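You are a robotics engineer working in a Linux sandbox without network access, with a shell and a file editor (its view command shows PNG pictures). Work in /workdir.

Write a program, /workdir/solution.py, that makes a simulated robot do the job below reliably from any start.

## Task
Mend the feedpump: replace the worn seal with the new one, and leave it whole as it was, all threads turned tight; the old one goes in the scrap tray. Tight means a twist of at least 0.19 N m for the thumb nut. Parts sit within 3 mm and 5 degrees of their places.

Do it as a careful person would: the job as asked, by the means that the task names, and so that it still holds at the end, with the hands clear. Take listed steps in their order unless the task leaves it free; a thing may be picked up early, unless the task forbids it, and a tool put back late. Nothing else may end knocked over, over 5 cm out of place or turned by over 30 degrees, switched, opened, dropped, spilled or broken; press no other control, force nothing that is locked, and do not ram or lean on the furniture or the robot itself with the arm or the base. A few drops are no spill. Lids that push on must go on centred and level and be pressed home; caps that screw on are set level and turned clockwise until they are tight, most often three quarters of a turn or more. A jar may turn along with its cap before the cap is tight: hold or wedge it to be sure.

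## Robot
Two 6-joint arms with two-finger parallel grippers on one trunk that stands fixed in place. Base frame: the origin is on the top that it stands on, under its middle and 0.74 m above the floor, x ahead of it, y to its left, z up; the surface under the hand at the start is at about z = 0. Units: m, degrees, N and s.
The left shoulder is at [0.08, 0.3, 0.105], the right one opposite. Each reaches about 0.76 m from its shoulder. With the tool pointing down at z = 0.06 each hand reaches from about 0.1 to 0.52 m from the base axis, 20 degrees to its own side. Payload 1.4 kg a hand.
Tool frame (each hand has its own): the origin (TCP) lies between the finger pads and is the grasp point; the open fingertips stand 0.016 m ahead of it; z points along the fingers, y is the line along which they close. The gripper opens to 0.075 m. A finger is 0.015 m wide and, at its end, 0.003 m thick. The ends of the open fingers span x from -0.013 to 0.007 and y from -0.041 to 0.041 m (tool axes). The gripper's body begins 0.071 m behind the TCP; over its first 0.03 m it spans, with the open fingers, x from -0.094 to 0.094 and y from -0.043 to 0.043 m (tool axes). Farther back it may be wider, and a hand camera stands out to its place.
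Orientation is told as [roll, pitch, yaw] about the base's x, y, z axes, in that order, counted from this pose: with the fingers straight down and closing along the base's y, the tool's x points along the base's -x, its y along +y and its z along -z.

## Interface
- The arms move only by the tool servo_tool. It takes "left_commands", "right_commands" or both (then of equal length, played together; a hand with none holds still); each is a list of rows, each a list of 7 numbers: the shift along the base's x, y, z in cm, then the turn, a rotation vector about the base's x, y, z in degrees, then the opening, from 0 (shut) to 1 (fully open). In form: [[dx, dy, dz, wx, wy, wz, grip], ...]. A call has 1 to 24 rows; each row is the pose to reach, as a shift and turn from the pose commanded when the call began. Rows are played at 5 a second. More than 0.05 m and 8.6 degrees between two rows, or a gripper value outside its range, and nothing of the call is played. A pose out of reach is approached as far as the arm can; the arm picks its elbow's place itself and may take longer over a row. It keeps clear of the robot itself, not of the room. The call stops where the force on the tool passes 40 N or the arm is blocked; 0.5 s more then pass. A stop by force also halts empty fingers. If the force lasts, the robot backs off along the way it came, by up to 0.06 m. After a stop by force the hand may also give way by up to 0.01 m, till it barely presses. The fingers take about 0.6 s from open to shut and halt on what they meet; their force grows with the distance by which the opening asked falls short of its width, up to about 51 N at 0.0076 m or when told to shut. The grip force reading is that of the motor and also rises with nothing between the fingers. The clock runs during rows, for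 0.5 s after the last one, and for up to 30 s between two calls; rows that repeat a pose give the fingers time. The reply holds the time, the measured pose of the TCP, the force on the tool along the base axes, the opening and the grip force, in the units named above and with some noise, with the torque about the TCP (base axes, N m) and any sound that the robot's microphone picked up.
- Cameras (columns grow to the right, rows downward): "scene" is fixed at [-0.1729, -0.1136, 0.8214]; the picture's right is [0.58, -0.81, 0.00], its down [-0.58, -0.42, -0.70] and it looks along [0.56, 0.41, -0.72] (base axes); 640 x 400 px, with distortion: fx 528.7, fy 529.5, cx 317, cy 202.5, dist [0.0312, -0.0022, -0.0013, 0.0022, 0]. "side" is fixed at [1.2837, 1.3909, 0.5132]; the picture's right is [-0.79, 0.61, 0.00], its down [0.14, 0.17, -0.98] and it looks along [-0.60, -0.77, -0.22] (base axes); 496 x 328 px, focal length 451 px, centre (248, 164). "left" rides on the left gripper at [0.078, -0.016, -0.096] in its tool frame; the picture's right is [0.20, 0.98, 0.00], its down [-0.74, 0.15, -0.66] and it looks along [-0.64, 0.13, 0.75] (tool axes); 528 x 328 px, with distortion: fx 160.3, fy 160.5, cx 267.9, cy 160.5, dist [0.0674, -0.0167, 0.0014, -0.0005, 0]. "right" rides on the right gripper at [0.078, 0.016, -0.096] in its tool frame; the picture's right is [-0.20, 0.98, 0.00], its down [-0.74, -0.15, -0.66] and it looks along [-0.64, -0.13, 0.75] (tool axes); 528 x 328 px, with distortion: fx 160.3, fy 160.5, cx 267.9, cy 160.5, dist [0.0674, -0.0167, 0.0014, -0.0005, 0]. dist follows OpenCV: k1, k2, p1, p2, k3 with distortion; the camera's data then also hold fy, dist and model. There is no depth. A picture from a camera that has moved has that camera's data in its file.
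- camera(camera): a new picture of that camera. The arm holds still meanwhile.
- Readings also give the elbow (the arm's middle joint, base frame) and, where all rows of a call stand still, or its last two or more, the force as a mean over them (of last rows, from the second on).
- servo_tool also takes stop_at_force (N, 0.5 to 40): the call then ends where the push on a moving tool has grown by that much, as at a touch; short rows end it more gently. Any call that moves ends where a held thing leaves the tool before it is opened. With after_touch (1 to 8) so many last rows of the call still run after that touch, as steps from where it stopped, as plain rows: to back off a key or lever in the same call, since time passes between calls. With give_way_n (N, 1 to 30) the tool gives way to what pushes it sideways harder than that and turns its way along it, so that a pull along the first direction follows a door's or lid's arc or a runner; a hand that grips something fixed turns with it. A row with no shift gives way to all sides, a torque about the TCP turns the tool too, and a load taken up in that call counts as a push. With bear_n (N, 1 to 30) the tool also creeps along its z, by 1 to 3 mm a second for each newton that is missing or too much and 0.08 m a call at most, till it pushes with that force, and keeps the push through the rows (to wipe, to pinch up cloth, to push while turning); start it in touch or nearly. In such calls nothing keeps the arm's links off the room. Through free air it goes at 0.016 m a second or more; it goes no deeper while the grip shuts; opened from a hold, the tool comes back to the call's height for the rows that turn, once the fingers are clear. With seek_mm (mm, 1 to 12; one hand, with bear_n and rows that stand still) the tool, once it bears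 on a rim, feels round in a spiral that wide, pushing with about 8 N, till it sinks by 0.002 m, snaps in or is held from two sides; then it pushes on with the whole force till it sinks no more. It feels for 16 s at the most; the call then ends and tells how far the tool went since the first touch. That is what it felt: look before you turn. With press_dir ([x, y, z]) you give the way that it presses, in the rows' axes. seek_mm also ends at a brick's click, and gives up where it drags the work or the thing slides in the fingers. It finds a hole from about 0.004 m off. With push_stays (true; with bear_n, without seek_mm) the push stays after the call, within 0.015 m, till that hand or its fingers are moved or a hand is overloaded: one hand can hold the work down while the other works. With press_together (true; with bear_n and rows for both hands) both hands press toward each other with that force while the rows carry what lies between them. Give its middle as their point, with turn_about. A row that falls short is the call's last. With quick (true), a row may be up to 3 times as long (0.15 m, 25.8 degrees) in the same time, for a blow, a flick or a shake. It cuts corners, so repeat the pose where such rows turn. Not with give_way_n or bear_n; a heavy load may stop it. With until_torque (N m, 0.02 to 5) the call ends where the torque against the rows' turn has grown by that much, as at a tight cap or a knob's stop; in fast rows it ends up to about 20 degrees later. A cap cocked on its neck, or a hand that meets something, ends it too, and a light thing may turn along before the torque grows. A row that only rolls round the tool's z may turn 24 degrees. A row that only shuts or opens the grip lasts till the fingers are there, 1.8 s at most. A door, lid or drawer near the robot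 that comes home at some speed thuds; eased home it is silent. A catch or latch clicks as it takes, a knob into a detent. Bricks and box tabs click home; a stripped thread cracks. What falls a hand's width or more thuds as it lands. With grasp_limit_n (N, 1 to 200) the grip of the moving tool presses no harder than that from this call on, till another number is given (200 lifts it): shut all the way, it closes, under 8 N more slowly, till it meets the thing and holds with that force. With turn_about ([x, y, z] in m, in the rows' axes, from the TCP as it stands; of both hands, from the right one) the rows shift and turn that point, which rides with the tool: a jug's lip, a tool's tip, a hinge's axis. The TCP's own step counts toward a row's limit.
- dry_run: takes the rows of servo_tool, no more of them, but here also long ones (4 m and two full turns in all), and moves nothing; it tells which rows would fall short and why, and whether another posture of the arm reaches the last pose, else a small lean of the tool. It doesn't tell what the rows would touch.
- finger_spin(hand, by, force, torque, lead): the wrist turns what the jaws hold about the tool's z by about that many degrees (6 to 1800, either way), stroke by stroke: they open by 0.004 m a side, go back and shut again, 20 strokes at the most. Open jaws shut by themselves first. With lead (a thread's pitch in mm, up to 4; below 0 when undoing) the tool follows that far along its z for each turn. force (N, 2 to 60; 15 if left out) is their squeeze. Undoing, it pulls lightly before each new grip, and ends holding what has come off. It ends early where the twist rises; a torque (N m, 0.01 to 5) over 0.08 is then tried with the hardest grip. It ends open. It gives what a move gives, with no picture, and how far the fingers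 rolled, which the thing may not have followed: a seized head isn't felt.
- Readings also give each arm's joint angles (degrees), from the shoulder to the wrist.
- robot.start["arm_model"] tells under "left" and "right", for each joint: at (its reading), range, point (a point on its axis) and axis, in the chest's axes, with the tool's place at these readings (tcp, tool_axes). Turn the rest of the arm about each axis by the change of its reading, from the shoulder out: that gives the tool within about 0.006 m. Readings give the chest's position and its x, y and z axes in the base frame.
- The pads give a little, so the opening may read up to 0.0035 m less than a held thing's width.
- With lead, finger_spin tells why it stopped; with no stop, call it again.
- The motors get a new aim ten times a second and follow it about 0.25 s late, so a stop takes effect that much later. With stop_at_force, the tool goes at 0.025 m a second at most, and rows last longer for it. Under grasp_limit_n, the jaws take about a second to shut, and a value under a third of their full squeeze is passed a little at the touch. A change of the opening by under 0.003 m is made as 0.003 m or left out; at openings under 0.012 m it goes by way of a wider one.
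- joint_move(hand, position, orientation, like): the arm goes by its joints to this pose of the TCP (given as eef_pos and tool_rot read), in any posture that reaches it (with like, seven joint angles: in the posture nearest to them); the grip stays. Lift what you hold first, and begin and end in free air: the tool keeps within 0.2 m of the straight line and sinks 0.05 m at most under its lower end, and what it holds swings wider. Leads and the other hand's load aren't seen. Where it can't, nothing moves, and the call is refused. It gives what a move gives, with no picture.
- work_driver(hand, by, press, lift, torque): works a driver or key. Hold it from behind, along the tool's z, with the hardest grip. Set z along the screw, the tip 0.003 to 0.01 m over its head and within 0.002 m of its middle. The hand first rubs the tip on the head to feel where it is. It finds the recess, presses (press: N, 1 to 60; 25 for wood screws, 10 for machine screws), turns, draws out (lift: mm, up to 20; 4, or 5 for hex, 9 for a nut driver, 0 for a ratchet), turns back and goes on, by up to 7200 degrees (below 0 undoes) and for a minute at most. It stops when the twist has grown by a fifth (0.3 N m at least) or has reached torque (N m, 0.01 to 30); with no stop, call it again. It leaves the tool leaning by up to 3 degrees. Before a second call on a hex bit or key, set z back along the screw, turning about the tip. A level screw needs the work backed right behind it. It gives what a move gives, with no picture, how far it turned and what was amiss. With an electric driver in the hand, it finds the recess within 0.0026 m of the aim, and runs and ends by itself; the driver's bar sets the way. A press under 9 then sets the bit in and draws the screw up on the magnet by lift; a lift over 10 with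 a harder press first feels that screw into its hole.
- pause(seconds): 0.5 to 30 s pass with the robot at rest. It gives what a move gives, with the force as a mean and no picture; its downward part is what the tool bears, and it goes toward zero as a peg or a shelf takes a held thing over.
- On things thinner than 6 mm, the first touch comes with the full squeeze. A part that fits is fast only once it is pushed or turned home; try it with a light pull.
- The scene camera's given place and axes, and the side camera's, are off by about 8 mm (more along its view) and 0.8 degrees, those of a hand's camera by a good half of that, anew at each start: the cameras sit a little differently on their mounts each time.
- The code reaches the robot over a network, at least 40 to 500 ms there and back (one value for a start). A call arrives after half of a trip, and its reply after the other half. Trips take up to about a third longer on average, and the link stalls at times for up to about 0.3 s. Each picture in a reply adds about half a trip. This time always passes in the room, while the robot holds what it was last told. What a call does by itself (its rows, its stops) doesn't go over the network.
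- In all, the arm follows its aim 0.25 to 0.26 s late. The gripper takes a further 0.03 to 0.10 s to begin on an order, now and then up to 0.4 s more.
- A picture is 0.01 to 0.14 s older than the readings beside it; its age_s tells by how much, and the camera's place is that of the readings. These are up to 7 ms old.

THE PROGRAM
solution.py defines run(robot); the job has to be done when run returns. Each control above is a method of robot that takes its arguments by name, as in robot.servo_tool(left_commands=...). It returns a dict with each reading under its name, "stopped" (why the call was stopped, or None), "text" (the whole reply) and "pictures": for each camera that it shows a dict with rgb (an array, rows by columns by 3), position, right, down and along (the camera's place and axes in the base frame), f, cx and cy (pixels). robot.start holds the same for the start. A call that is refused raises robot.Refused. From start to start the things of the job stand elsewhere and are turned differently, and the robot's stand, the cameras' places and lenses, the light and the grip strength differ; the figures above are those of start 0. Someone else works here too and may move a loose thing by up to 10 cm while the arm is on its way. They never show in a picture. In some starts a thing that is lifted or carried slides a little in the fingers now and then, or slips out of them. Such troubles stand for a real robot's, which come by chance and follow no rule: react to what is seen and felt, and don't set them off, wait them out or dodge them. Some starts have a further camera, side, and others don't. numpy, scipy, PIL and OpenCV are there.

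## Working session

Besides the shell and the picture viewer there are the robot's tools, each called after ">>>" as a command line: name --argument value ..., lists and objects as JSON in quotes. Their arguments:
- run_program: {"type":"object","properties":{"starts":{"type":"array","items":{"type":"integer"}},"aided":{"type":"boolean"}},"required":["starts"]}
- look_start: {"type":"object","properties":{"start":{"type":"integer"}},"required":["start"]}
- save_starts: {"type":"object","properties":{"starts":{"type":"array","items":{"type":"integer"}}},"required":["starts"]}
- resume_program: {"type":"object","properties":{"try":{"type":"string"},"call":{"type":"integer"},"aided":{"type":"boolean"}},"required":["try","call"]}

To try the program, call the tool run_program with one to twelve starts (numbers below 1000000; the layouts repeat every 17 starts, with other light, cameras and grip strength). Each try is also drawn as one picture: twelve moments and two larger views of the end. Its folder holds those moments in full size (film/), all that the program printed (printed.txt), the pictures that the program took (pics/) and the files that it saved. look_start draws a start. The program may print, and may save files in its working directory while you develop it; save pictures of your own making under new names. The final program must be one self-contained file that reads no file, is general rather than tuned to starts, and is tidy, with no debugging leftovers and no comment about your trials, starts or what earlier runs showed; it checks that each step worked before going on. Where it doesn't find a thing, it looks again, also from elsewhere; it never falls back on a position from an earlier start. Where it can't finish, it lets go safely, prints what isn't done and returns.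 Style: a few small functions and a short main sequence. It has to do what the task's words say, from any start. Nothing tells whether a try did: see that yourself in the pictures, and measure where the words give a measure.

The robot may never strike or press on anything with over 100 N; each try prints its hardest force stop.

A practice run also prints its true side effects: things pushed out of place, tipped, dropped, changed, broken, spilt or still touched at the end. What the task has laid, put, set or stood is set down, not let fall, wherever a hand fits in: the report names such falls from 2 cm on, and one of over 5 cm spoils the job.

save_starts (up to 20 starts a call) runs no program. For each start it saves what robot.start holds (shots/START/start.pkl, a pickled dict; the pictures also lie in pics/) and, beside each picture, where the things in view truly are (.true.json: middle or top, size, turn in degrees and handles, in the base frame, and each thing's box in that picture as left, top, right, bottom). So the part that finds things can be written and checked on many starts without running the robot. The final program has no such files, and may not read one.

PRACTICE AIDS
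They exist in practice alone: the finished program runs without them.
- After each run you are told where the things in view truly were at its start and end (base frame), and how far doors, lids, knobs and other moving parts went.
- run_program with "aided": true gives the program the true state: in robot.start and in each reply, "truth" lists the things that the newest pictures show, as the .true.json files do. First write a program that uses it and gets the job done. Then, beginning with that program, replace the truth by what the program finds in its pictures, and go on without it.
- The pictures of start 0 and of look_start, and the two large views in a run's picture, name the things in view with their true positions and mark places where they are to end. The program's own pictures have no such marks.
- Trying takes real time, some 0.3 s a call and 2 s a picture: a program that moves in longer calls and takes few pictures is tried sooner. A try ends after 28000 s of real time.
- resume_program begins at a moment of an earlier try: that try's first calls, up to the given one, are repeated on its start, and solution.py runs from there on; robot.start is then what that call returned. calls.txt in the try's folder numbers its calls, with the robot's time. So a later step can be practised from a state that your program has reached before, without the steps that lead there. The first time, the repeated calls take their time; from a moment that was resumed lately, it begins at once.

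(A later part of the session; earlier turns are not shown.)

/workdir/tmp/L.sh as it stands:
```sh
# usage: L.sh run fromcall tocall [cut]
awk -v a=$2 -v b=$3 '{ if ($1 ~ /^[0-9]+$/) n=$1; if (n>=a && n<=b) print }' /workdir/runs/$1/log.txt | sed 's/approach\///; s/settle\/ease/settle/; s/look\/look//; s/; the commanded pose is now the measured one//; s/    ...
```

>>> run_program --starts '[202,219,221,222,223,224,225,226,227,228,229,236]'

```text
start 202: the program ran to its end; ended at 1750 s after 618 calls; force stops 0; side effects: none; picture: runs/033_start202/film.png
truly, at the start (base frame, m): wash block middle [0.235, -0.08, 0.054], turned -90.0 degrees; new seal middle [0.222, 0.154, 0.005], turned -41.0 degrees; pump head middle [0.235, -0.08, 0.082], turned -90.0 degrees; clamp bar middle [0.235, -0.08, 0.107], turned -90.0 degrees; thumb nut middle [0.235, -0.052, 0.117], turned -90.0 degrees; thumb nut middle [0.235, -0.108, 0.117], turned -90.0 degrees; pmp scrap top [0.235, -0.28, 0.004], turned -90.0 degrees; scrap tray middle [0.235, -0.28, 0.013], turned -90.0 degrees; leaflet middle [0.564, -0.105, 0.133], turned -80.0 degrees
truly, at the end (base frame, m): wash block middle [0.235, -0.08, 0.054], turned -90.0 degrees; new seal middle [0.235, -0.08, 0.075], turned -123.0 degrees; pump head middle [0.235, -0.08, 0.082], turned -91.0 degrees; clamp bar middle [0.235, -0.08, 0.106], turned -91.0 degrees; thumb nut middle [0.235, -0.052, 0.117], turned 142.0 degrees; thumb nut middle [0.235, -0.108, 0.117], turned 19.0 degrees; worn seal middle [0.237, -0.276, 0.009], turned -88.0 degrees; pmp scrap top [0.235, -0.28, 0.004], turned -90.0 degrees; scrap tray middle [0.235, -0.28, 0.013], turned -90.0 degrees; leaflet middle [0.564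, -0.105, 0.133], turned -80.0 degrees
fit the new seal: something is in the hand's way
fit the seal collar: something is in the hand's way
The pump has its new seal and is whole again.

start 219: the program ran to its end; ended at 1285 s after 485 calls; force stops 0; side effects: none; picture: runs/033_start219/film.png
truly, at the start (base frame, m): wash block middle [0.235, -0.08, 0.054], turned -90.0 degrees; new seal middle [0.222, 0.154, 0.005], turned -41.0 degrees; pump head middle [0.235, -0.08, 0.082], turned -90.0 degrees; clamp bar middle [0.235, -0.08, 0.107], turned -90.0 degrees; thumb nut middle [0.235, -0.052, 0.117], turned -90.0 degrees; thumb nut middle [0.235, -0.108, 0.117], turned -90.0 degrees; pmp scrap top [0.235, -0.28, 0.004], turned -90.0 degrees; scrap tray middle [0.235, -0.28, 0.013], turned -90.0 degrees; leaflet middle [0.564, -0.105, 0.133], turned -80.0 degrees
truly, at the end (base frame, m): wash block middle [0.235, -0.08, 0.054], turned -90.0 degrees; new seal middle [0.235, -0.08, 0.075], turned 54.0 degrees; pump head middle [0.235, -0.08, 0.082], turned -90.0 degrees; clamp bar middle [0.235, -0.08, 0.106], turned -90.0 degrees; thumb nut middle [0.235, -0.052, 0.117], turned 141.0 degrees; thumb nut middle [0.235, -0.108, 0.117], turned 96.0 degrees; worn seal middle [0.24, -0.28, 0.009], turned -179.0 degrees; pmp scrap top [0.235, -0.28, 0.004], turned -90.0 degrees; scrap tray middle [0.235, -0.28, 0.013], turned -90.0 degrees; leaflet middle [0.564, -0.105, 0.133], turned -80.0 degrees
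The pump has its new seal and is whole again.

start 221: the program ran to its end; ended at 708 s after 243 calls; force stops 0; side effects: none; picture: runs/033_start221/film.png
truly, at the start (base frame, m): wash block middle [0.392, 0.272, 0.054], turned -135.0 degrees; new seal middle [0.455, 0.177, 0.005], turned 20.0 degrees; pump head middle [0.392, 0.272, 0.082], turned -135.0 degrees; clamp bar middle [0.392, 0.272, 0.107], turned -135.0 degrees; thumb nut middle [0.412, 0.292, 0.117], turned -135.0 degrees; thumb nut middle [0.373, 0.252, 0.117], turned -135.0 degrees; pmp scrap top [0.251, 0.131, 0.004], turned -135.0 degrees; scrap tray middle [0.251, 0.131, 0.013], turned -135.0 degrees; leaflet middle [0.572, -0.001, 0.133], turned -152.0 degrees
truly, at the end (base frame, m): wash block middle [0.393, 0.272, 0.054], turned -135.0 degrees; support ring middle [0.392, 0.272, 0.066], turned -135.0 degrees; new seal middle [0.455, 0.177, 0.005], turned 20.0 degrees; seal collar middle [0.478, 0.385, 0.005], turned 90.0 degrees; pump head middle [0.536, 0.441, 0.02], turned -135.0 degrees; clamp bar middle [0.363, 0.101, 0.005], turned -135.0 degrees; thumb nut middle [0.52, 0.341, 0.007], turned 117.0 degrees; thumb nut middle [0.532, 0.241, 0.007], turned -161.0 degrees; worn seal middle [0.25, 0.126, 0.009], turned -135.0 degrees; pmp scrap top [0.251, 0.131, 0.004], turned -135.0 degrees; scrap tray middle [0.251, 0.131, 0.013], turned -135.0 degrees; leaflet middle [0.572, -0.001, 0.133], turned -152.0 degrees
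fit the new seal: the fingers did not get down beside the new seal
fit the new seal: the fingers did not get down beside the new seal
fit the new seal: the fingers did not get down beside the new seal
fit the new seal: the fingers did not get down beside the new seal
fit the new seal: something is in the hand's way
fit the new seal: the fingers did not get down beside the new seal
Not done: fit the new seal, fit the seal collar, fit the pump head, fit the clamp bar, screw on a thumb nut, screw on a thumb nut, tighten a thumb nut again, tighten a thumb nut again, take the hand away

start 222: the program ran to its end; ended at 1334 s after 461 calls; force stops 0; side effects: none; picture: runs/033_start222/film.png
truly, at the start (base frame, m): wash block middle [0.322, 0.202, 0.054], turned -135.0 degrees; new seal middle [0.398, 0.379, 0.005], turned -47.0 degrees; pump head middle [0.322, 0.202, 0.082], turned -135.0 degrees; clamp bar middle [0.322, 0.202, 0.107], turned -135.0 degrees; thumb nut middle [0.342, 0.221, 0.117], turned -135.0 degrees; thumb nut middle [0.302, 0.182, 0.117], turned -135.0 degrees; pmp scrap top [0.18, 0.06, 0.004], turned -135.0 degrees; scrap tray middle [0.18, 0.06, 0.013], turned -135.0 degrees; leaflet middle [0.526, -0.042, 0.133], turned -144.0 degrees
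truly, at the end (base frame, m): wash block middle [0.322, 0.202, 0.054], turned -135.0 degrees; new seal middle [0.322, 0.202, 0.075], turned -105.0 degrees; pump head middle [0.322, 0.201, 0.082], turned -135.0 degrees; clamp bar middle [0.321, 0.201, 0.106], turned -135.0 degrees; thumb nut middle [0.342, 0.221, 0.117], turned 89.0 degrees; thumb nut middle [0.302, 0.182, 0.117], turned 80.0 degrees; worn seal middle [0.183, 0.058, 0.009], turned -135.0 degrees; pmp scrap top [0.18, 0.06, 0.004], turned -135.0 degrees; scrap tray middle [0.18, 0.06, 0.013], turned -135.0 degrees; leaflet middle [0.526, -0.042, 0.133], turned -144.0 degrees
The pump has its new seal and is whole again.

start 223: the program ran to its end; ended at 683 s after 201 calls; force stops 0; side effects: none; picture: runs/033_start223/film.png
truly, at the start (base frame, m): wash block middle [0.322, 0.202, 0.054], turned -135.0 degrees; new seal middle [0.343, 0.349, 0.005], turned 82.0 degrees; pump head middle [0.322, 0.202, 0.082], turned -135.0 degrees; clamp bar middle [0.322, 0.202, 0.107], turned -135.0 degrees; thumb nut middle [0.342, 0.221, 0.117], turned -135.0 degrees; thumb nut middle [0.302, 0.182, 0.117], turned -135.0 degrees; pmp scrap top [0.18, 0.06, 0.004], turned -135.0 degrees; scrap tray middle [0.18, 0.06, 0.013], turned -135.0 degrees; leaflet middle [0.591, -0.003, 0.133], turned -122.0 degrees
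truly, at the end (base frame, m): wash block middle [0.322, 0.201, 0.054], turned -135.0 degrees; new seal middle [0.343, 0.349, 0.005], turned 82.0 degrees; pump head middle [0.322, 0.201, 0.082], turned -135.0 degrees; clamp bar middle [0.181, 0.2, 0.005], turned -135.0 degrees; thumb nut middle [0.438, 0.288, 0.007], turned 154.0 degrees; thumb nut middle [0.255, 0.331, 0.007], turned 138.0 degrees; pmp scrap top [0.18, 0.06, 0.004], turned -135.0 degrees; scrap tray middle [0.18, 0.06, 0.013], turned -135.0 degrees; leaflet middle [0.591, -0.003, 0.133], turned -122.0 degrees
take off the pump head: stopped in row 14 (left hand): the held thing left the tool; the commanded pose is now the measured one
take off the pump head: the fingers find no way to the pump head
take off the pump head: the fingers find no way to the pump head
take off the pump head: the fingers find no way to the pump head
take off the pump head: the fingers find no way to the pump head
take off the pump head: the fingers find no way to the pump head
Not done: take off the pump head, take off the seal collar, scrap the worn seal, fit the new seal, fit the seal collar, fit the pump head, fit the clamp bar, screw on a thumb nut, screw on a thumb nut, tighten a thumb nut again, tighten a thumb nut again, take the hand away

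start 224: the program ran to its end; ended at 1260 s after 462 calls; force stops 0; side effects: none; picture: runs/033_start224/film.png
truly, at the start (base frame, m): wash block middle [0.357, 0.237, 0.054], turned -135.0 degrees; new seal middle [0.437, 0.362, 0.005], turned 142.0 degrees; pump head middle [0.357, 0.237, 0.082], turned -135.0 degrees; clamp bar middle [0.357, 0.237, 0.107], turned -135.0 degrees; thumb nut middle [0.377, 0.257, 0.117], turned -135.0 degrees; thumb nut middle [0.337, 0.217, 0.117], turned -135.0 degrees; pmp scrap top [0.216, 0.095, 0.004], turned -135.0 degrees; leaflet middle [0.595, 0.077, 0.133], turned -146.0 degrees; scrap tray middle [0.216, 0.095, 0.013], turned -135.0 degrees
truly, at the end (base frame, m): wash block middle [0.357, 0.237, 0.054], turned -135.0 degrees; pump head middle [0.357, 0.237, 0.082], turned -136.0 degrees; clamp bar middle [0.358, 0.237, 0.106], turned -135.0 degrees; thumb nut middle [0.377, 0.257, 0.117], turned 100.0 degrees; thumb nut middle [0.337, 0.217, 0.117], turned 144.0 degrees; worn seal middle [0.22, 0.094, 0.009], turned -135.0 degrees; pmp scrap top [0.216, 0.095, 0.004], turned -135.0 degrees; scrap tray middle [0.216, 0.095, 0.013], turned -135.0 degrees; leaflet middle [0.595, 0.077, 0.133], turned -146.0 degrees
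The pump has its new seal and is whole again.

start 225: the program ran to its end; ended at 1272 s after 460 calls; force stops 0; side effects: none; picture: runs/033_start225/film.png
truly, at the start (base frame, m): wash block middle [0.322, 0.202, 0.054], turned -135.0 degrees; new seal middle [0.478, 0.231, 0.005], turned 175.0 degrees; pump head middle [0.322, 0.202, 0.082], turned -135.0 degrees; clamp bar middle [0.322, 0.202, 0.107], turned -135.0 degrees; thumb nut middle [0.342, 0.221, 0.117], turned -135.0 degrees; thumb nut middle [0.302, 0.182, 0.117], turned -135.0 degrees; pmp scrap top [0.18, 0.06, 0.004], turned -135.0 degrees; leaflet middle [0.532, -0.002, 0.133], turned -138.0 degrees; scrap tray middle [0.18, 0.06, 0.013], turned -135.0 degrees
truly, at the end (base frame, m): wash block middle [0.322, 0.202, 0.054], turned -135.0 degrees; new seal middle [0.322, 0.202, 0.075], turned -168.0 degrees; pump head middle [0.322, 0.202, 0.082], turned -135.0 degrees; clamp bar middle [0.321, 0.201, 0.106], turned -135.0 degrees; thumb nut middle [0.342, 0.221, 0.117], turned 78.0 degrees; thumb nut middle [0.302, 0.182, 0.117], turned 112.0 degrees; worn seal middle [0.182, 0.055, 0.009], turned 135.0 degrees; pmp scrap top [0.18, 0.06, 0.004], turned -135.0 degrees; scrap tray middle [0.18, 0.06, 0.013], turned -135.0 degrees; leaflet middle [0.532, -0.002, 0.133], turned -138.0 degrees
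The pump has its new seal and is whole again.

start 226: the program ran to its end; ended at 1306 s after 521 calls; force stops 0; side effects: none; picture: runs/033_start226/film.png
truly, at the start (base frame, m): wash block middle [0.322, 0.202, 0.054], turned -135.0 degrees; new seal middle [0.423, 0.25, 0.005], turned 78.0 degrees; pump head middle [0.322, 0.202, 0.082], turned -135.0 degrees; clamp bar middle [0.322, 0.202, 0.107], turned -135.0 degrees; thumb nut middle [0.342, 0.221, 0.117], turned -135.0 degrees; thumb nut middle [0.302, 0.182, 0.117], turned -135.0 degrees; pmp scrap top [0.18, 0.06, 0.004], turned -135.0 degrees; leaflet middle [0.506, -0.03, 0.133], turned -145.0 degrees; scrap tray middle [0.18, 0.06, 0.013], turned -135.0 degrees
truly, at the end (base frame, m): wash block middle [0.322, 0.202, 0.054], turned -135.0 degrees; new seal middle [0.322, 0.201, 0.075], turned 58.0 degrees; pump head middle [0.322, 0.202, 0.082], turned -135.0 degrees; clamp bar middle [0.322, 0.202, 0.106], turned -135.0 degrees; thumb nut middle [0.342, 0.221, 0.117], turned 123.0 degrees; thumb nut middle [0.302, 0.182, 0.117], turned 27.0 degrees; worn seal middle [0.181, 0.058, 0.009], turned 135.0 degrees; pmp scrap top [0.18, 0.06, 0.004], turned -135.0 degrees; leaflet middle [0.506, -0.03, 0.133], turned -145.0 degrees; scrap tray middle [0.18, 0.06, 0.013], turned -135.0 degrees
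The pump has its new seal and is whole again.

start 227: the program ran to its end; ended at 1426 s after 526 calls; force stops 0; side effects: none; picture: runs/033_start227/film.png
truly, at the start (base frame, m): wash block middle [0.392, 0.272, 0.054], turned -135.0 degrees; new seal middle [0.29, 0.298, 0.005], turned 59.0 degrees; pump head middle [0.392, 0.272, 0.082], turned -135.0 degrees; clamp bar middle [0.392, 0.272, 0.107], turned -135.0 degrees; thumb nut middle [0.412, 0.292, 0.117], turned -135.0 degrees; thumb nut middle [0.373, 0.252, 0.117], turned -135.0 degrees; pmp scrap top [0.251, 0.131, 0.004], turned -135.0 degrees; scrap tray middle [0.251, 0.131, 0.013], turned -135.0 degrees; leaflet middle [0.71, 0.053, 0.133], turned -132.0 degrees
truly, at the end (base frame, m): wash block middle [0.392, 0.272, 0.054], turned -135.0 degrees; new seal middle [0.392, 0.272, 0.075], turned 18.0 degrees; pump head middle [0.393, 0.272, 0.082], turned -135.0 degrees; clamp bar middle [0.392, 0.272, 0.106], turned -136.0 degrees; thumb nut middle [0.412, 0.292, 0.117], turned 131.0 degrees; thumb nut middle [0.373, 0.252, 0.117], turned 47.0 degrees; worn seal middle [0.256, 0.13, 0.009], turned -135.0 degrees; pmp scrap top [0.251, 0.131, 0.004], turned -135.0 degrees; scrap tray middle [0.251, 0.131, 0.013], turned -135.0 degrees; leaflet middle [0.71, 0.053, 0.133], turned -132.0 degrees
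screw on a thumb nut: something is in the hand's way
screw on a thumb nut: something is in the hand's way
screw on a thumb nut: something is in the hand's way
screw on a thumb nut: something is in the hand's way
The pump has its new seal and is whole again.

start 228: the program ran to its end; ended at 1352 s after 485 calls; force stops 0; side effects: none; picture: runs/033_start228/film.png
truly, at the start (base frame, m): wash block middle [0.322, 0.202, 0.054], turned -135.0 degrees; new seal middle [0.237, 0.152, 0.005], turned -180.0 degrees; pump head middle [0.322, 0.202, 0.082], turned -135.0 degrees; clamp bar middle [0.322, 0.202, 0.107], turned -135.0 degrees; thumb nut middle [0.342, 0.221, 0.117], turned -135.0 degrees; thumb nut middle [0.302, 0.182, 0.117], turned -135.0 degrees; pmp scrap top [0.18, 0.06, 0.004], turned -135.0 degrees; scrap tray middle [0.18, 0.06, 0.013], turned -135.0 degrees; leaflet middle [0.634, 0.029, 0.133], turned -140.0 degrees
truly, at the end (base frame, m): wash block middle [0.322, 0.201, 0.054], turned -135.0 degrees; new seal middle [0.322, 0.201, 0.075], turned -165.0 degrees; pump head middle [0.322, 0.202, 0.082], turned -135.0 degrees; clamp bar middle [0.322, 0.202, 0.106], turned -134.0 degrees; thumb nut middle [0.342, 0.221, 0.117], turned 117.0 degrees; thumb nut middle [0.302, 0.182, 0.117], turned 122.0 degrees; worn seal middle [0.18, 0.057, 0.009], turned 134.0 degrees; pmp scrap top [0.18, 0.06, 0.004], turned -135.0 degrees; scrap tray middle [0.18, 0.06, 0.013], turned -135.0 degrees; leaflet middle [0.634, 0.029, 0.133], turned -140.0 degrees
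The pump has its new seal and is whole again.

start 229: the program ran to its end; ended at 1214 s after 450 calls; force stops 0; side effects: none; picture: runs/033_start229/film.png
truly, at the start (base frame, m): wash block middle [0.357, 0.308, 0.054], turned -135.0 degrees; new seal middle [0.314, 0.423, 0.005], turned -97.0 degrees; pump head middle [0.357, 0.308, 0.082], turned -135.0 degrees; clamp bar middle [0.357, 0.308, 0.107], turned -135.0 degrees; thumb nut middle [0.377, 0.327, 0.117], turned -135.0 degrees; thumb nut middle [0.337, 0.288, 0.117], turned -135.0 degrees; pmp scrap top [0.216, 0.166, 0.004], turned -135.0 degrees; scrap tray middle [0.216, 0.166, 0.013], turned -135.0 degrees; leaflet middle [0.504, 0.001, 0.133], turned -127.0 degrees
truly, at the end (base frame, m): wash block middle [0.357, 0.308, 0.054], turned -135.0 degrees; pump head middle [0.357, 0.308, 0.082], turned -136.0 degrees; clamp bar middle [0.357, 0.307, 0.106], turned -135.0 degrees; thumb nut middle [0.377, 0.327, 0.117], turned 147.0 degrees; thumb nut middle [0.337, 0.288, 0.117], turned 144.0 degrees; worn seal middle [0.219, 0.165, 0.009], turned -135.0 degrees; pmp scrap top [0.216, 0.166, 0.004], turned -135.0 degrees; scrap tray middle [0.216, 0.166, 0.013], turned -135.0 degrees; leaflet middle [0.504, 0.001, 0.133], turned -127.0 degrees
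The pump has its new seal and is whole again.

start 236: the program ran to its end; ended at 1257 s after 490 calls; force stops 0; side effects: none; picture: runs/033_start236/film.png
truly, at the start (base frame, m): wash block middle [0.235, -0.08, 0.054], turned -90.0 degrees; new seal middle [0.222, 0.154, 0.005], turned -41.0 degrees; pump head middle [0.235, -0.08, 0.082], turned -90.0 degrees; clamp bar middle [0.235, -0.08, 0.107], turned -90.0 degrees; thumb nut middle [0.235, -0.052, 0.117], turned -90.0 degrees; thumb nut middle [0.235, -0.108, 0.117], turned -90.0 degrees; pmp scrap top [0.235, -0.28, 0.004], turned -90.0 degrees; scrap tray middle [0.235, -0.28, 0.013], turned -90.0 degrees; leaflet middle [0.564, -0.105, 0.133], turned -80.0 degrees
truly, at the end (base frame, m): wash block middle [0.235, -0.08, 0.054], turned -90.0 degrees; new seal middle [0.235, -0.08, 0.075], turned -102.0 degrees; pump head middle [0.235, -0.08, 0.082], turned -91.0 degrees; clamp bar middle [0.235, -0.08, 0.106], turned -91.0 degrees; thumb nut middle [0.235, -0.052, 0.117], turned -135.0 degrees; thumb nut middle [0.235, -0.108, 0.117], turned 97.0 degrees; worn seal middle [0.234, -0.285, 0.009], turned -89.0 degrees; pmp scrap top [0.235, -0.28, 0.004], turned -90.0 degrees; scrap tray middle [0.235, -0.28, 0.013], turned -90.0 degrees; leaflet middle [0.564, -0.105, 0.133], turned -80.0 degrees
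The pump has its new seal and is whole again.
```

```bash
cd /workdir/tmp; grep -n "==== step 7" ../runs/033_start221/log.txt; sh L.sh 033_start221 195 222 190
```

```text
273:==== step 7 fit the new seal call 190 cpu 92
195 PIC pick_up/look_at/ 
 . check new seal True [0.81, 0.43, 0.53, 0.81, 0.8, 0.81] [ -20.6 -112.4 0. ][ 0. 0. -51.]
196 t572 pick_up/touch_down/ease [ -24.4 -113.6 36.3][-1.5 0.8 23.9] F [-4 0 8] w32.8 g1 
 . touch_down 19.8
197 PIC pick_up/ 
 . check new seal True [0.38, 0.29, 0.21, 0.41, 0.37, 0.18] [ -24.1 -115.1 19.8][ 0. 0. -51.]
PRINT fit the new seal: the fingers did not get down beside the new seal
198 t575 recover/get_clear/open [ -25.4 -114.2 37.6][-1.6 1.1 23.8] F [-2 1 -1] w42.8 g0 
199 t578 recover/get_clear/back_off/ease [ -24.1 -113.7 59.2][-1.1 1.1 23.9] F [ 2 -1 0] w42.8 g0 
200 t584 pick_up/travel/go [ -23.7 -115.5 53.4][-1.5 0.3 23.7] F [1 0 1] w32.8 g0 
201 t587 pick_up/settle [ -25.1 -115.8 47.2][-0.9 -0.2 23.8] F [2 1 1] w32.8 g0 
202 t590 pick_up/settle [ -25.2 -115.5 40.5][ 0.3 0.3 23.9] F [ 2 0 -1] w32.8 g0 
 . settle lead [-0.2 0.7 -0.1 -0.1 0.2 0.1] miss [-0.5 -1. -1. -0.2 0.4 -0.2]
203 PIC pick_up/look_at/ 
 . check new seal True [0.86, 0.39, 0.87, 0.87, 0.42, 0.86] [ -20.8 -112.5 0. ][ 0. 0. -51.]
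204 t596 pick_up/touch_down/ease [ -25.6 -115.7 34.7][-1.6 1.2 24. ] F [-1 0 8] w32.8 g0 
 . touch_down 18.2
205 PIC pick_up/ 
 . check new seal True [0.38, 0.3, 0.29, 0.38, 0.35, 0.38] [ -23.4 -114.5 18.2][ 0. 0. -51.]
PRINT fit the new seal: the fingers did not get down beside the new seal
206 t599 recover/get_clear/open [ -26.2 -116.4 36.3][-1.6 1.5 24. ] F [-2 0 0] w42.8 g0 
207 t602 recover/get_clear/back_off/ease [ -25. -115.5 59.2][-1.4 1.3 24.1] F [-2 1 -1] w42.8 g0 
208 t608 pick_up/travel/go [ -22. -114.3 48.4][-0.8 0.4 9.9] F [ 3 -1 2] w32.8 g0 
209 t610 pick_up/settle [ -23.1 -114.4 45.8][-0.3 -0.2 9.2] F [1 0 0] w32.8 g0 
210 t613 pick_up/settle [ -24.5 -114.7 43.6][-0.3 0.4 9.2] F [-1 0 1] w32.8 g0 
211 t616 pick_up/settle [ -24.4 -114.8 43.3][-0. 0.2 8.9] F [-2 0 1] w33.0 g0 
212 t619 pick_up/settle [ -24.5 -114.8 43.1][-0. 0.3 8.9] F [1 0 4] w32.8 g0 
 . settle lead [-0. 0.9 0.6 -1.2 0.9 -0.1] miss [-0.6 -1. 1.6 -0.3 0.1 -0.2]
213 PIC pick_up/look_at/ 
 . check new seal True [0.84, 0.43, 0.84, 0.82, 0.84, 0.83] [ -19.7 -112.3 0. ][ 0. 0. -51.]
214 t625 pick_up/touch_down/ease [ -24.4 -114.2 42.8][-2.2 0.7 8.9] F [-2 0 16] w33.0 g1 
 . touch_down 26.3
215 PIC pick_up/ 
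 . check new seal True [0.27, 0.32, 0.2, 0.2, 0.27, 0.23] [ -27.5 -115.7 26.3][ 0. 0. -51.]
PRINT fit the new seal: the fingers did not get down beside the new seal
216 t628 recover/get_clear/open [ -24.5 -115.7 43.6][-2.6 0.8 8.8] F [-2 0 2] w43.1 g0 
217 t631 recover/get_clear/back_off/ease [ -20.7 -115. 60.4][-2.1 0.3 8.9] F [-2 0 0] w43.1 g0 
218 t637 pick_up/travel/go [ -26.4 -117.8 48.2][-1.1 0.1 8.8] F [-1 0 1] w33.0 g0 
219 t640 pick_up/settle [ -27.9 -117.4 42.1][-0.2 -0.2 9. ] F [ 2 -1 2] w33.0 g0 
 . settle lead [-0.2 -0.1 0.3 0. -0.1 -0.2] miss [ 0.9 -1.5 0.6 0. -0.2 -0. ]
220 PIC pick_up/look_at/ 
 . check new seal True [0.45, 0.4, 0.87, 0.86, 0.42, 0.87] [ -20.2 -112.4 0. ][ 0. 0. -51.]
221 t646 pick_up/touch_down/ease [ -28.3 -115.5 38.8][-2.3 1.5 8.7] F [ 1 -1 12] w33.0 g0 
 . touch_down 22.3
222 PIC pick_up/ 
 . check new seal False [0.33, 0.31, 0.22, 0.21, 0.27, 0.21] [ -20.2 -112.4 22.3][ 0. 0. -51.]
PRINT fit the new seal: the fingers did not get down beside the new seal
```

```bash
cd /workdir/tmp; grep -n -B5 "PRINT screw" ../runs/033_start227/log.txt | sed 's/   */ /g' | cut -c1-190 | head -30; grep -n -B4 "PRINT fit" ../runs/033_start202/log.txt | sed 's/   */ /g' | cut -c1-190 | head -14
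```

```text
472- . fit_pump 0.47 [-1.9 -1. -1.9 -0.1 0.2 0.1]
473- . stands_proud True [0.47, 0.75] [-28.3 -0.2 116.3][0. 0. 0.]
474-319 t910 tighten/spin/surround/approach/travel/go/move [-30.9 -2.3 153.3][ -1.7 -1.5 172.3] F [-1 0 -2] w38.1 g0 
475-320 t912 tighten/spin/surround/approach/travel/go [-26.1 3. 154.8][ 0.3 0.1 -125.6] F [5 1 3] w38.1 g0 
476-321 t915 tighten/spin/surround/approach/settle/ease [-26.4 0.2 155.4][ 0.1 -0.2 -125.1] F [ 2 -1 0] w38.1 g0 
477:PRINT screw on a thumb nut: something is in the hand's way
--
497- . fit_pump 0.45 [-1.9 -1. -1.3 -0.2 0.2 0.1]
498- . stands_proud True [0.44, 0.68] [-28.2 -0.1 116.7][0. 0. 0.]
499-338 t951 tighten/spin/surround/approach/travel/go/move [-28.1 -3. 154.5][ -1.1 -1.5 173.1] F [-2 -1 -3] w38.4 g0 
500-339 t954 tighten/spin/surround/approach/travel/go [-26.7 2.6 154.3][ 0.4 0. -125.5] F [5 1 3] w38.4 g0 
501-340 t956 tighten/spin/surround/approach/settle/ease [-26.8 -0.2 154.8][ 0.1 -0.3 -124.8] F [-1 0 -1] w38.4 g0 
502:PRINT screw on a thumb nut: something is in the hand's way
--
523- . fit_pump 0.45 [-1.7 -0.6 -1. -0.3 0.4 0.1]
524- . stands_proud True [0.45, 0.75] [-28.3 -0.1 116.3][0. 0. 0.]
525-358 t995 tighten/spin/surround/approach/travel/go/move [-29.6 -0.7 151.8][ -0.5 -1.2 172.9] F [-2 0 -2] w38.4 g0 
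526-359 t998 tighten/spin/surround/approach/travel/go [-25.9 1.2 153.3][ 0.9 -0.4 -125.4] F [0 1 0] w38.4 g0 
527-360 t1001 tighten/spin/surround/approach/settle/ease [-26.8 0.5 155. ][ 0.3 -0.5 -124.9] F [1 0 0] w38.4 g0 
528:PRINT screw on a thumb nut: something is in the hand's way
--
549- . fit_pump 0.48 [-1.7 -1. -1.4 -0.2 0.4 0. ]
550- . stands_proud True [0.46, 0.7] [-28.1 -0.1 116. ][0. 0. 0.]
551-378 t1039 tighten/spin/surround/approach/travel/go/move [-28.8 -1.1 153. ][ -1. -1.4 173.2] F [ 0 0 -1] w38.1 g0 
552-379 t1041 tighten/spin/surround/approach/travel/go [-27. 3. 154.4][ 0.6 -0.2 -125.1] F [ 2 -1 0] w38.1 g0 
553-380 t1044 tighten/spin/surround/approach/settle/ease [-27. 0.1 156.3][ 0.1 -0.3 -124.6] F [0 0 0] w38.1 g0 
554:PRINT screw on a thumb nut: something is in the hand's way
349- . settle lead [ 0. 0.7 0.5 -3.3 -1.1 -0.2] miss [-1.1 -3.1 1.4 -0.5 0.3 0.1]
350-251 PIC put_on/align/see_pump/look/look 
351- . fit_pump 0.62 [ 1.3 2.4 -1. -0.5 -0.4 -0. ]
352-252 t768 put_on/align/settle/ease [ 5. -0.3 117. ][ -0.7 1.2 -165.6] F [ 0 -4 4] w19.7 g57 
353:PRINT fit the new seal: something is in the hand's way
--
436-307 t928 put_on/align/settle/ease [ -4.8 -1.1 125.9][ -1.7 -1.5 -164.8] F [1 1 8] w20.6 g57 
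437-308 t931 put_on/align/settle/ease [ -4.8 -1.2 125.1][ -1.7 -1.9 -164.8] F [-2 1 13] w20.6 g57 
438-309 t934 put_on/align/settle/ease [ -4.7 -1. 124.9][ -1.5 -1.7 -164.8] F [-2 2 19] w20.6 g57 
439-310 t937 put_on/align/settle/ease [ -4.6 -0.9 122.6][ -1.3 -1.9 -164.9] F [-4 1 23] w20.6 g57 
440:PRINT fit the seal collar: something is in the hand's way
```

```bash
cd /workdir/tmp; sed -n 1,45p ../runs/033_start221/log.txt | sed 's/   */ /g' | grep -E "fit_pump|spot_pump|measure_pump|hunt" | cut -c1-150; grep -B1 -A0 "PRINT screw" ../runs/033_start227/log.txt >/dev/null; grep "settle lead" ../runs/033_start227/log.txt | sed 's/   */ /g' | awk 'NR%4==0' | cut -c1-100 | tail -22; sh L.sh 033_start202 300 310 150
```

```text
1 PIC begin/spot_pump 
2 PIC begin/spot_pump 
3 PIC begin/spot_pump 
4 PIC begin/spot_pump 
 . spot_pump [374.1 282.5] [0.43, 0.39, 0.7, 0.71, 0.64, 0.63]
7 t11 begin/measure_pump/travel/go [ 33.2 -39.5 183.3][ -0.5 -4.7 132.2] F [3 0 0] w75.0 g0 
8 PIC begin/measure_pump/look/look 
 . fit_pump 0.56 [-0.2 0. 0. -0. -0.1 0. ]
 . fit_pump 0.23 [ 0.4 -3.4 0.4 -0.1 -0.2 -0.2]
9 t21 begin/measure_pump/travel/go [-14.2 18. 170.4][-4.2 -3.1 8.3] F [-6 -1 -3] w75.0 g0 
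10 PIC begin/measure_pump/look/look 
 . fit_pump 0.52 [-4.1 -0.1 0.1 0. -2.3 0.2]
 . fit_pump 0.55 [ 0.5 1.5 -1.5 0.5 -0.1 -0.3]
11 t26 begin/measure_pump/travel/go [ -4.1 5.9 160.4][ -0.1 -5.3 -49.1] F [-3 0 -3] w75.0 g0 
12 PIC begin/measure_pump/look/look 
 . fit_pump 0.50 [-0.1 0.1 0.2 -0. -0.1 -0. ]
 . fit_pump 0.50 [-0.5 0.2 -1. -0.4 -0. 0.3]
13 t32 begin/measure_pump/travel/go [-11.8 14.7 162.2][ 3.9 -2.5 -109. ] F [5 0 2] w75.0 g0 
14 PIC begin/measure_pump/look/look 
 . fit_pump 0.57 [-0. 0.1 0.1 -0. -0. -0. ]
 . fit_pump 0.57 [ 0.3 -2.3 0.2 0.1 0.4 0.1]
15 t38 begin/measure_pump/travel/go [ 2.9 -1.2 155.7][ 2. 0.1 -148.3] F [3 0 1] w75.0 g0 
16 PIC begin/measure_pump/look/look 
 . fit_pump 0.52 [ 0.1 0.1 0.1 -0. 0. 0. ]
 . fit_pump 0.53 [-0.1 -0.8 0.7 0.2 0.2 -0.1]
17 t47 begin/measure_pump/travel/go [ -6.5 1.4 155.4][-1.5 -0.2 43. ] F [ 5 -1 2] w75.0 g0 
18 t48 begin/measure_pump/travel/go [ -0.6 -0.7 156.2][-1.7 0.1 51.1] F [4 0 2] w75.0 g0 
19 PIC begin/measure_pump/look/look 
 . fit_pump 0.54 [-0.1 -0.8 -0. 1. -0.1 0. ]
 . fit_pump 0.54 [-1.3 -0.5 -1.2 0.4 -0.5 -0.3]
 . measure_pump [405.8 276.5] 6 views, offsets [ 0.1 -0.9 0. -2.9 1.5 -2.5]
 . hunt scrap tray [-202.5 -0.3 0. ][ 0. 0. -0.1]
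 . hunt new seal [ -23.1 -111.2 0. ][ 0. 0. -51.]
 . settle lead [-0.1 0.1 -0.2 -0.2 -0. 0. ] miss [-1.2 0.1 0.1 0. -0. -0.1]
 . settle lead [-0.1 0.1 -0.1 0.1 0. 0.1] miss [ 0.5 -0.3 1.5 0. -0.4 -0.2]
 . settle lead [-0.2 0.1 -0.2 -0.1 -0.1 0.1] miss [ 0.1 -0.4 0.8 0. 0.1 -0.2]
 . settle lead [-0. -1.2 -1.2 -1. 1.2 0.1] miss [-0.2 -0.4 1.1 -0.2 -0.1 -0.1]
 . settle lead [-0.1 -0.2 -0.2 0. -0.1 0.1] miss [-0.4 -1. -1.3 0.1 0.3 -0.1]
 . settle lead [-0.1 -0. -0. 0.1 -0.1 -0.3] miss [1.1 0.3 0.2 0.1 0.1 0.5]
 . settle lead [ 0.1 -0. 0. -0. -0.2 0. ] miss [ 0.8 -0.1 1. -0. -0.1 0.1]
 . settle lead [ 0.1 -0.2 0. -0.2 0.1 0.2] miss [-0.6 -0.9 -1. -0.3 0.2 -0.3]
 . settle lead [-0.1 -0.1 -0. -0.1 -0. 0.1] miss [ 0.2 -0.3 -0.2 0.2 0. -0. ]
 . settle lead [-0. -0.3 -0.2 0.2 -0.2 0.2] miss [ 0.6 -0.2 -0.8 -0.1 0. -0.2]
 . settle lead [ 0.1 -0.2 0.6 -0.4 0.2 0.3] miss [ 0.6 0.3 1.3 -0.2 -0. -0.2]
 . settle lead [ 0. -0.3 0.4 -0.3 0.3 0.4] miss [ 0.2 -0.8 0.2 -0.3 0.2 -0.4]
 . settle lead [-0.1 -0. 0.1 -0.1 -0.1 0.2] miss [ 0.3 0.4 0.6 0.5 -0.3 -0.1]
 . settle lead [-0.1 -0. -0.5 0.2 -0.1 -0.9] miss [-0.1 -0.2 -0.4 -0. 0. -0. ]
 . settle lead [-0.1 -0.2 -0.4 0.2 -0.1 -0.7] miss [ 1.4 0.2 -0.2 -0.1 -0.3 -0. ]
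 . settle lead [ 0.1 -0.1 -0.1 0.1 0.3 -1. ] miss [ 1.3 -0.5 0.1 -0.2 -0.1 -0.1]
 . settle lead [-0.2 -0.3 -0.2 -0.1 0. -0.5] miss [-0.2 -0.6 -0.1 0. 0.1 -0.1]
300 PIC pick_up/ 
 . check seal collar True [0.57, 0.57, 0.56, 0.57, 0.58, 0.57] [ 38.3 -142.2 1.3][ 0. 0. 44.7]
301 t913 pick_up/ease [ 36.7 -142.6 18. ][ -0.3 -0.4 -135.3] F [-1 -1 1] w33.3 g0 
302 t914 pick_up/hold/hold/shut [ 36.7 -142.6 18. ][ -0.3 -0.3 -135.3] F [-1 1 1] w20.6 g57 
 . hold seal collar part in tool [ 1.6 0. 16.7]
303 t916 lift/move [ 36.8 -143.2 35.4][ 0.1 0.1 -135.1] F [ 0 1 -1] w20.6 g57 
304 t918 put_on/bring/travel/go/move [ 36.5 -143.3 69.4][ 0.1 0.1 -135.1] F [ 0 0 -3] w20.6 g56 
305 t923 put_on/bring/travel/go [ -5.7 -1. 161.7][ -0.9 -0.8 -165. ] F [-1 -2 0] w20.6 g57 
306 t924 put_on/bring/travel/go/move [ -4.8 -1.4 128.9][ -0.3 -0.2 -165.1] F [1 2 1] w20.6 g57 
 . bring [] [ 1.6 0. 16.7]
307 t928 put_on/align/settle [ -4.8 -1.1 125.9][ -1.7 -1.5 -164.8] F [1 1 8] w20.6 g57 
308 t931 put_on/align/settle [ -4.8 -1.2 125.1][ -1.7 -1.9 -164.8] F [-2 1 13] w20.6 g57 
309 t934 put_on/align/settle [ -4.7 -1. 124.9][ -1.5 -1.7 -164.8] F [-2 2 19] w20.6 g57 
310 t937 put_on/align/settle [ -4.6 -0.9 122.6][ -1.3 -1.9 -164.9] F [-4 1 23] w20.6 g57 
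PRINT fit the seal collar: something is in the hand's way
```

View /workdir/runs/033_start223/film.png

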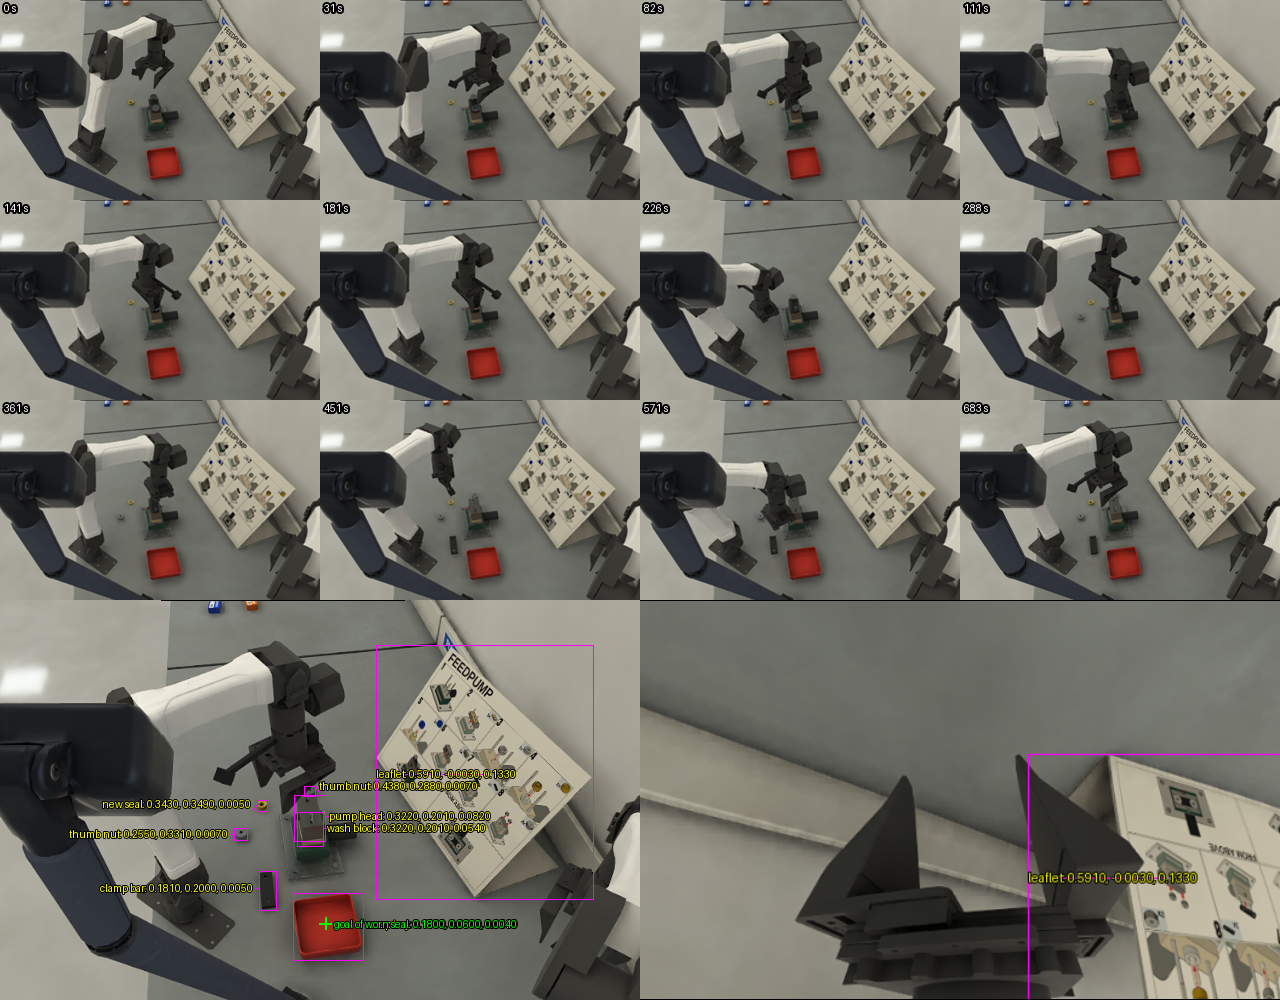

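```bash
cd /workdir/tmp; sh L.sh 033_start223 150 196 170 "fit_pump|PIC|lookouts/travel"; grep -n "settle lead" ../runs/033_start227/log.txt | awk -F: '$1>440 && $1<480' | sed 's/   */ /g' | cut -c1-110; sh L.sh 033_start227 305 318 130 "fit_pump|PIC"
```

```text
 . rank 2 leads [ 44. -86. 18.] t33 0.51; [-220. -266. 2.] t25 0.40;
 . rank 4 leads [ 44. -86. 18.] t33 0.96; [ 73. -48. 9.] t0 0.56;
 . rank 4 leads [ 44. -86. 18.] t33 1.07; [ 73. -48. 9.] t0 0.77;
 . rank 4 leads [ 44. -86. 18.] t33 1.08; [ 73. -48. 9.] t0 0.77;
 . rank 4 leads [ 44. -86. 18.] t33 1.31; [ 73. -48. 9.] t0 0.77;
 . hunt pump head [ 43.8 -85.5 18.4][-31.2 10. -71.1]
PRINT take off the pump head: the fingers find no way to the pump head
191 t656 recover/get_clear/open [-130.2 -53.5 78.3][-0.8 0.2 52. ] F [0 1 0] w49.0 g0 
192 t659 recover/get_clear/back_off/ease [-130.5 -53.7 102.5][-1.1 0.1 52. ] F [-1 0 0] w49.0 g0 
PRINT take off the pump head: the fingers find no way to the pump head
193 t661 recover/get_clear/open [-130.2 -53.2 102.6][-1. 0.2 51.9] F [0 0 0] w63.9 g0 
194 t664 recover/get_clear/back_off/ease [-129.9 -54.1 127.6][-1. 0.2 52.3] F [3 0 1] w63.9 g0 
PRINT take off the pump head: the fingers find no way to the pump head
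195 t666 recover/get_clear/open [-129.6 -53.7 127.6][-1. 0.3 52.2] F [2 0 0] w75.0 g0 
196 t670 recover/get_clear/back_off/ease [-129.9 -53. 153.7][-0.7 0.4 51.9] F [1 0 0] w75.0 g0 
PRINT take off the pump head: the fingers find no way to the pump head
442: . settle lead [-0. -0.3 -0.2 0.2 -0.2 0.2] miss [ 0.6 -0.2 -0.8 -0.1 0. -0.2]
446: . settle lead [-0.1 -0.2 -0.4 0.1 -0. -0.1] miss [-0.8 -0.7 0.2 -0.1 0.1 0.3]
457: . settle lead [ 0. 0.1 -0.1 0. -0. 0.1] miss [ 0.1 0.5 1. 0. -0.3 0.1]
461: . settle lead [-0.1 0.2 -0.3 0.3 -0.1 0. ] miss [ 0.1 -0.9 -0.4 0.1 -0.1 -0.1]
305 t882 tighten/twist_home/surround/travel/go [-29.3 -3. 157.9][ -0.8 -1.6 173.8] F [-6 1 -4] w37.7 g0 
306 t885 tighten/twist_home/surround/settle [-28.2 -0.5 157.2][ -0.8 -1. 173. ] F [-2 0 -1] w37.7 g0 
 . settle lead [ 0. 0.1 -0.1 0. -0. 0.1] miss [ 0.1 0.5 1. 0. -0.3 0.1]
308 t890 tighten/twist_home/surround/settle [-27.4 0.7 131.8][ -0. -0.1 172.8] F [-2 0 0] w37.7 g0 
 . settle lead [-0.1 0.2 -0.3 0.3 -0.1 0. ] miss [ 0.1 -0.9 -0.4 0.1 -0.1 -0.1]
309 t892 tighten/twist_home [-28. 0.3 131.5][ -0. -0.1 172.8] F [-1 -1 -1] w37.7 g0 
310 t893 tighten/twist_home/shut [-27.4 -0.9 132.4][ 0.2 -0. 172.9] F [-2 0 0] w24.5 g55 
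311 t897 tighten/twist_home [-28.3 -1.9 132.4][-0.2 0.5 94.3] F [ 1 -2 3] w24.5 g55 
312 t899 tighten/twist_home/open [-27.9 -3. 132.6][-0.3 0.6 94.5] F [-1 0 -1] w38.4 g0 
313 t901 tighten/twist_home [-28.4 -0.1 126.9][ 0.8 1.1 172.4] F [ 2 -1 0] w38.4 g0 
314 t902 tighten/twist_home/shut [-28.9 -0.5 127. ][ 0.9 1.1 173.7] F [2 1 0] w25.8 g55 
315 t904 tighten/twist_home [-28.6 0.9 126.3][ 1.1 1.2 175.9] F [1 0 0] w25.2 g55 stopped in row 4 (left hand): the torque grew by
316 t905 tighten/twist_home/open [-29.1 0.4 126.6][ 0.9 1. 174.2] F [4 0 2] w38.1 g0 
317 t906 tighten/twist_home/rise/move [-29.3 -1.1 143.3][ -0.3 -0.5 172. ] F [ 0 0 -1] w38.1 g0 
 . stands_proud True [0.47, 0.75] [-28.3 -0.2 116.3][0. 0. 0.]
```

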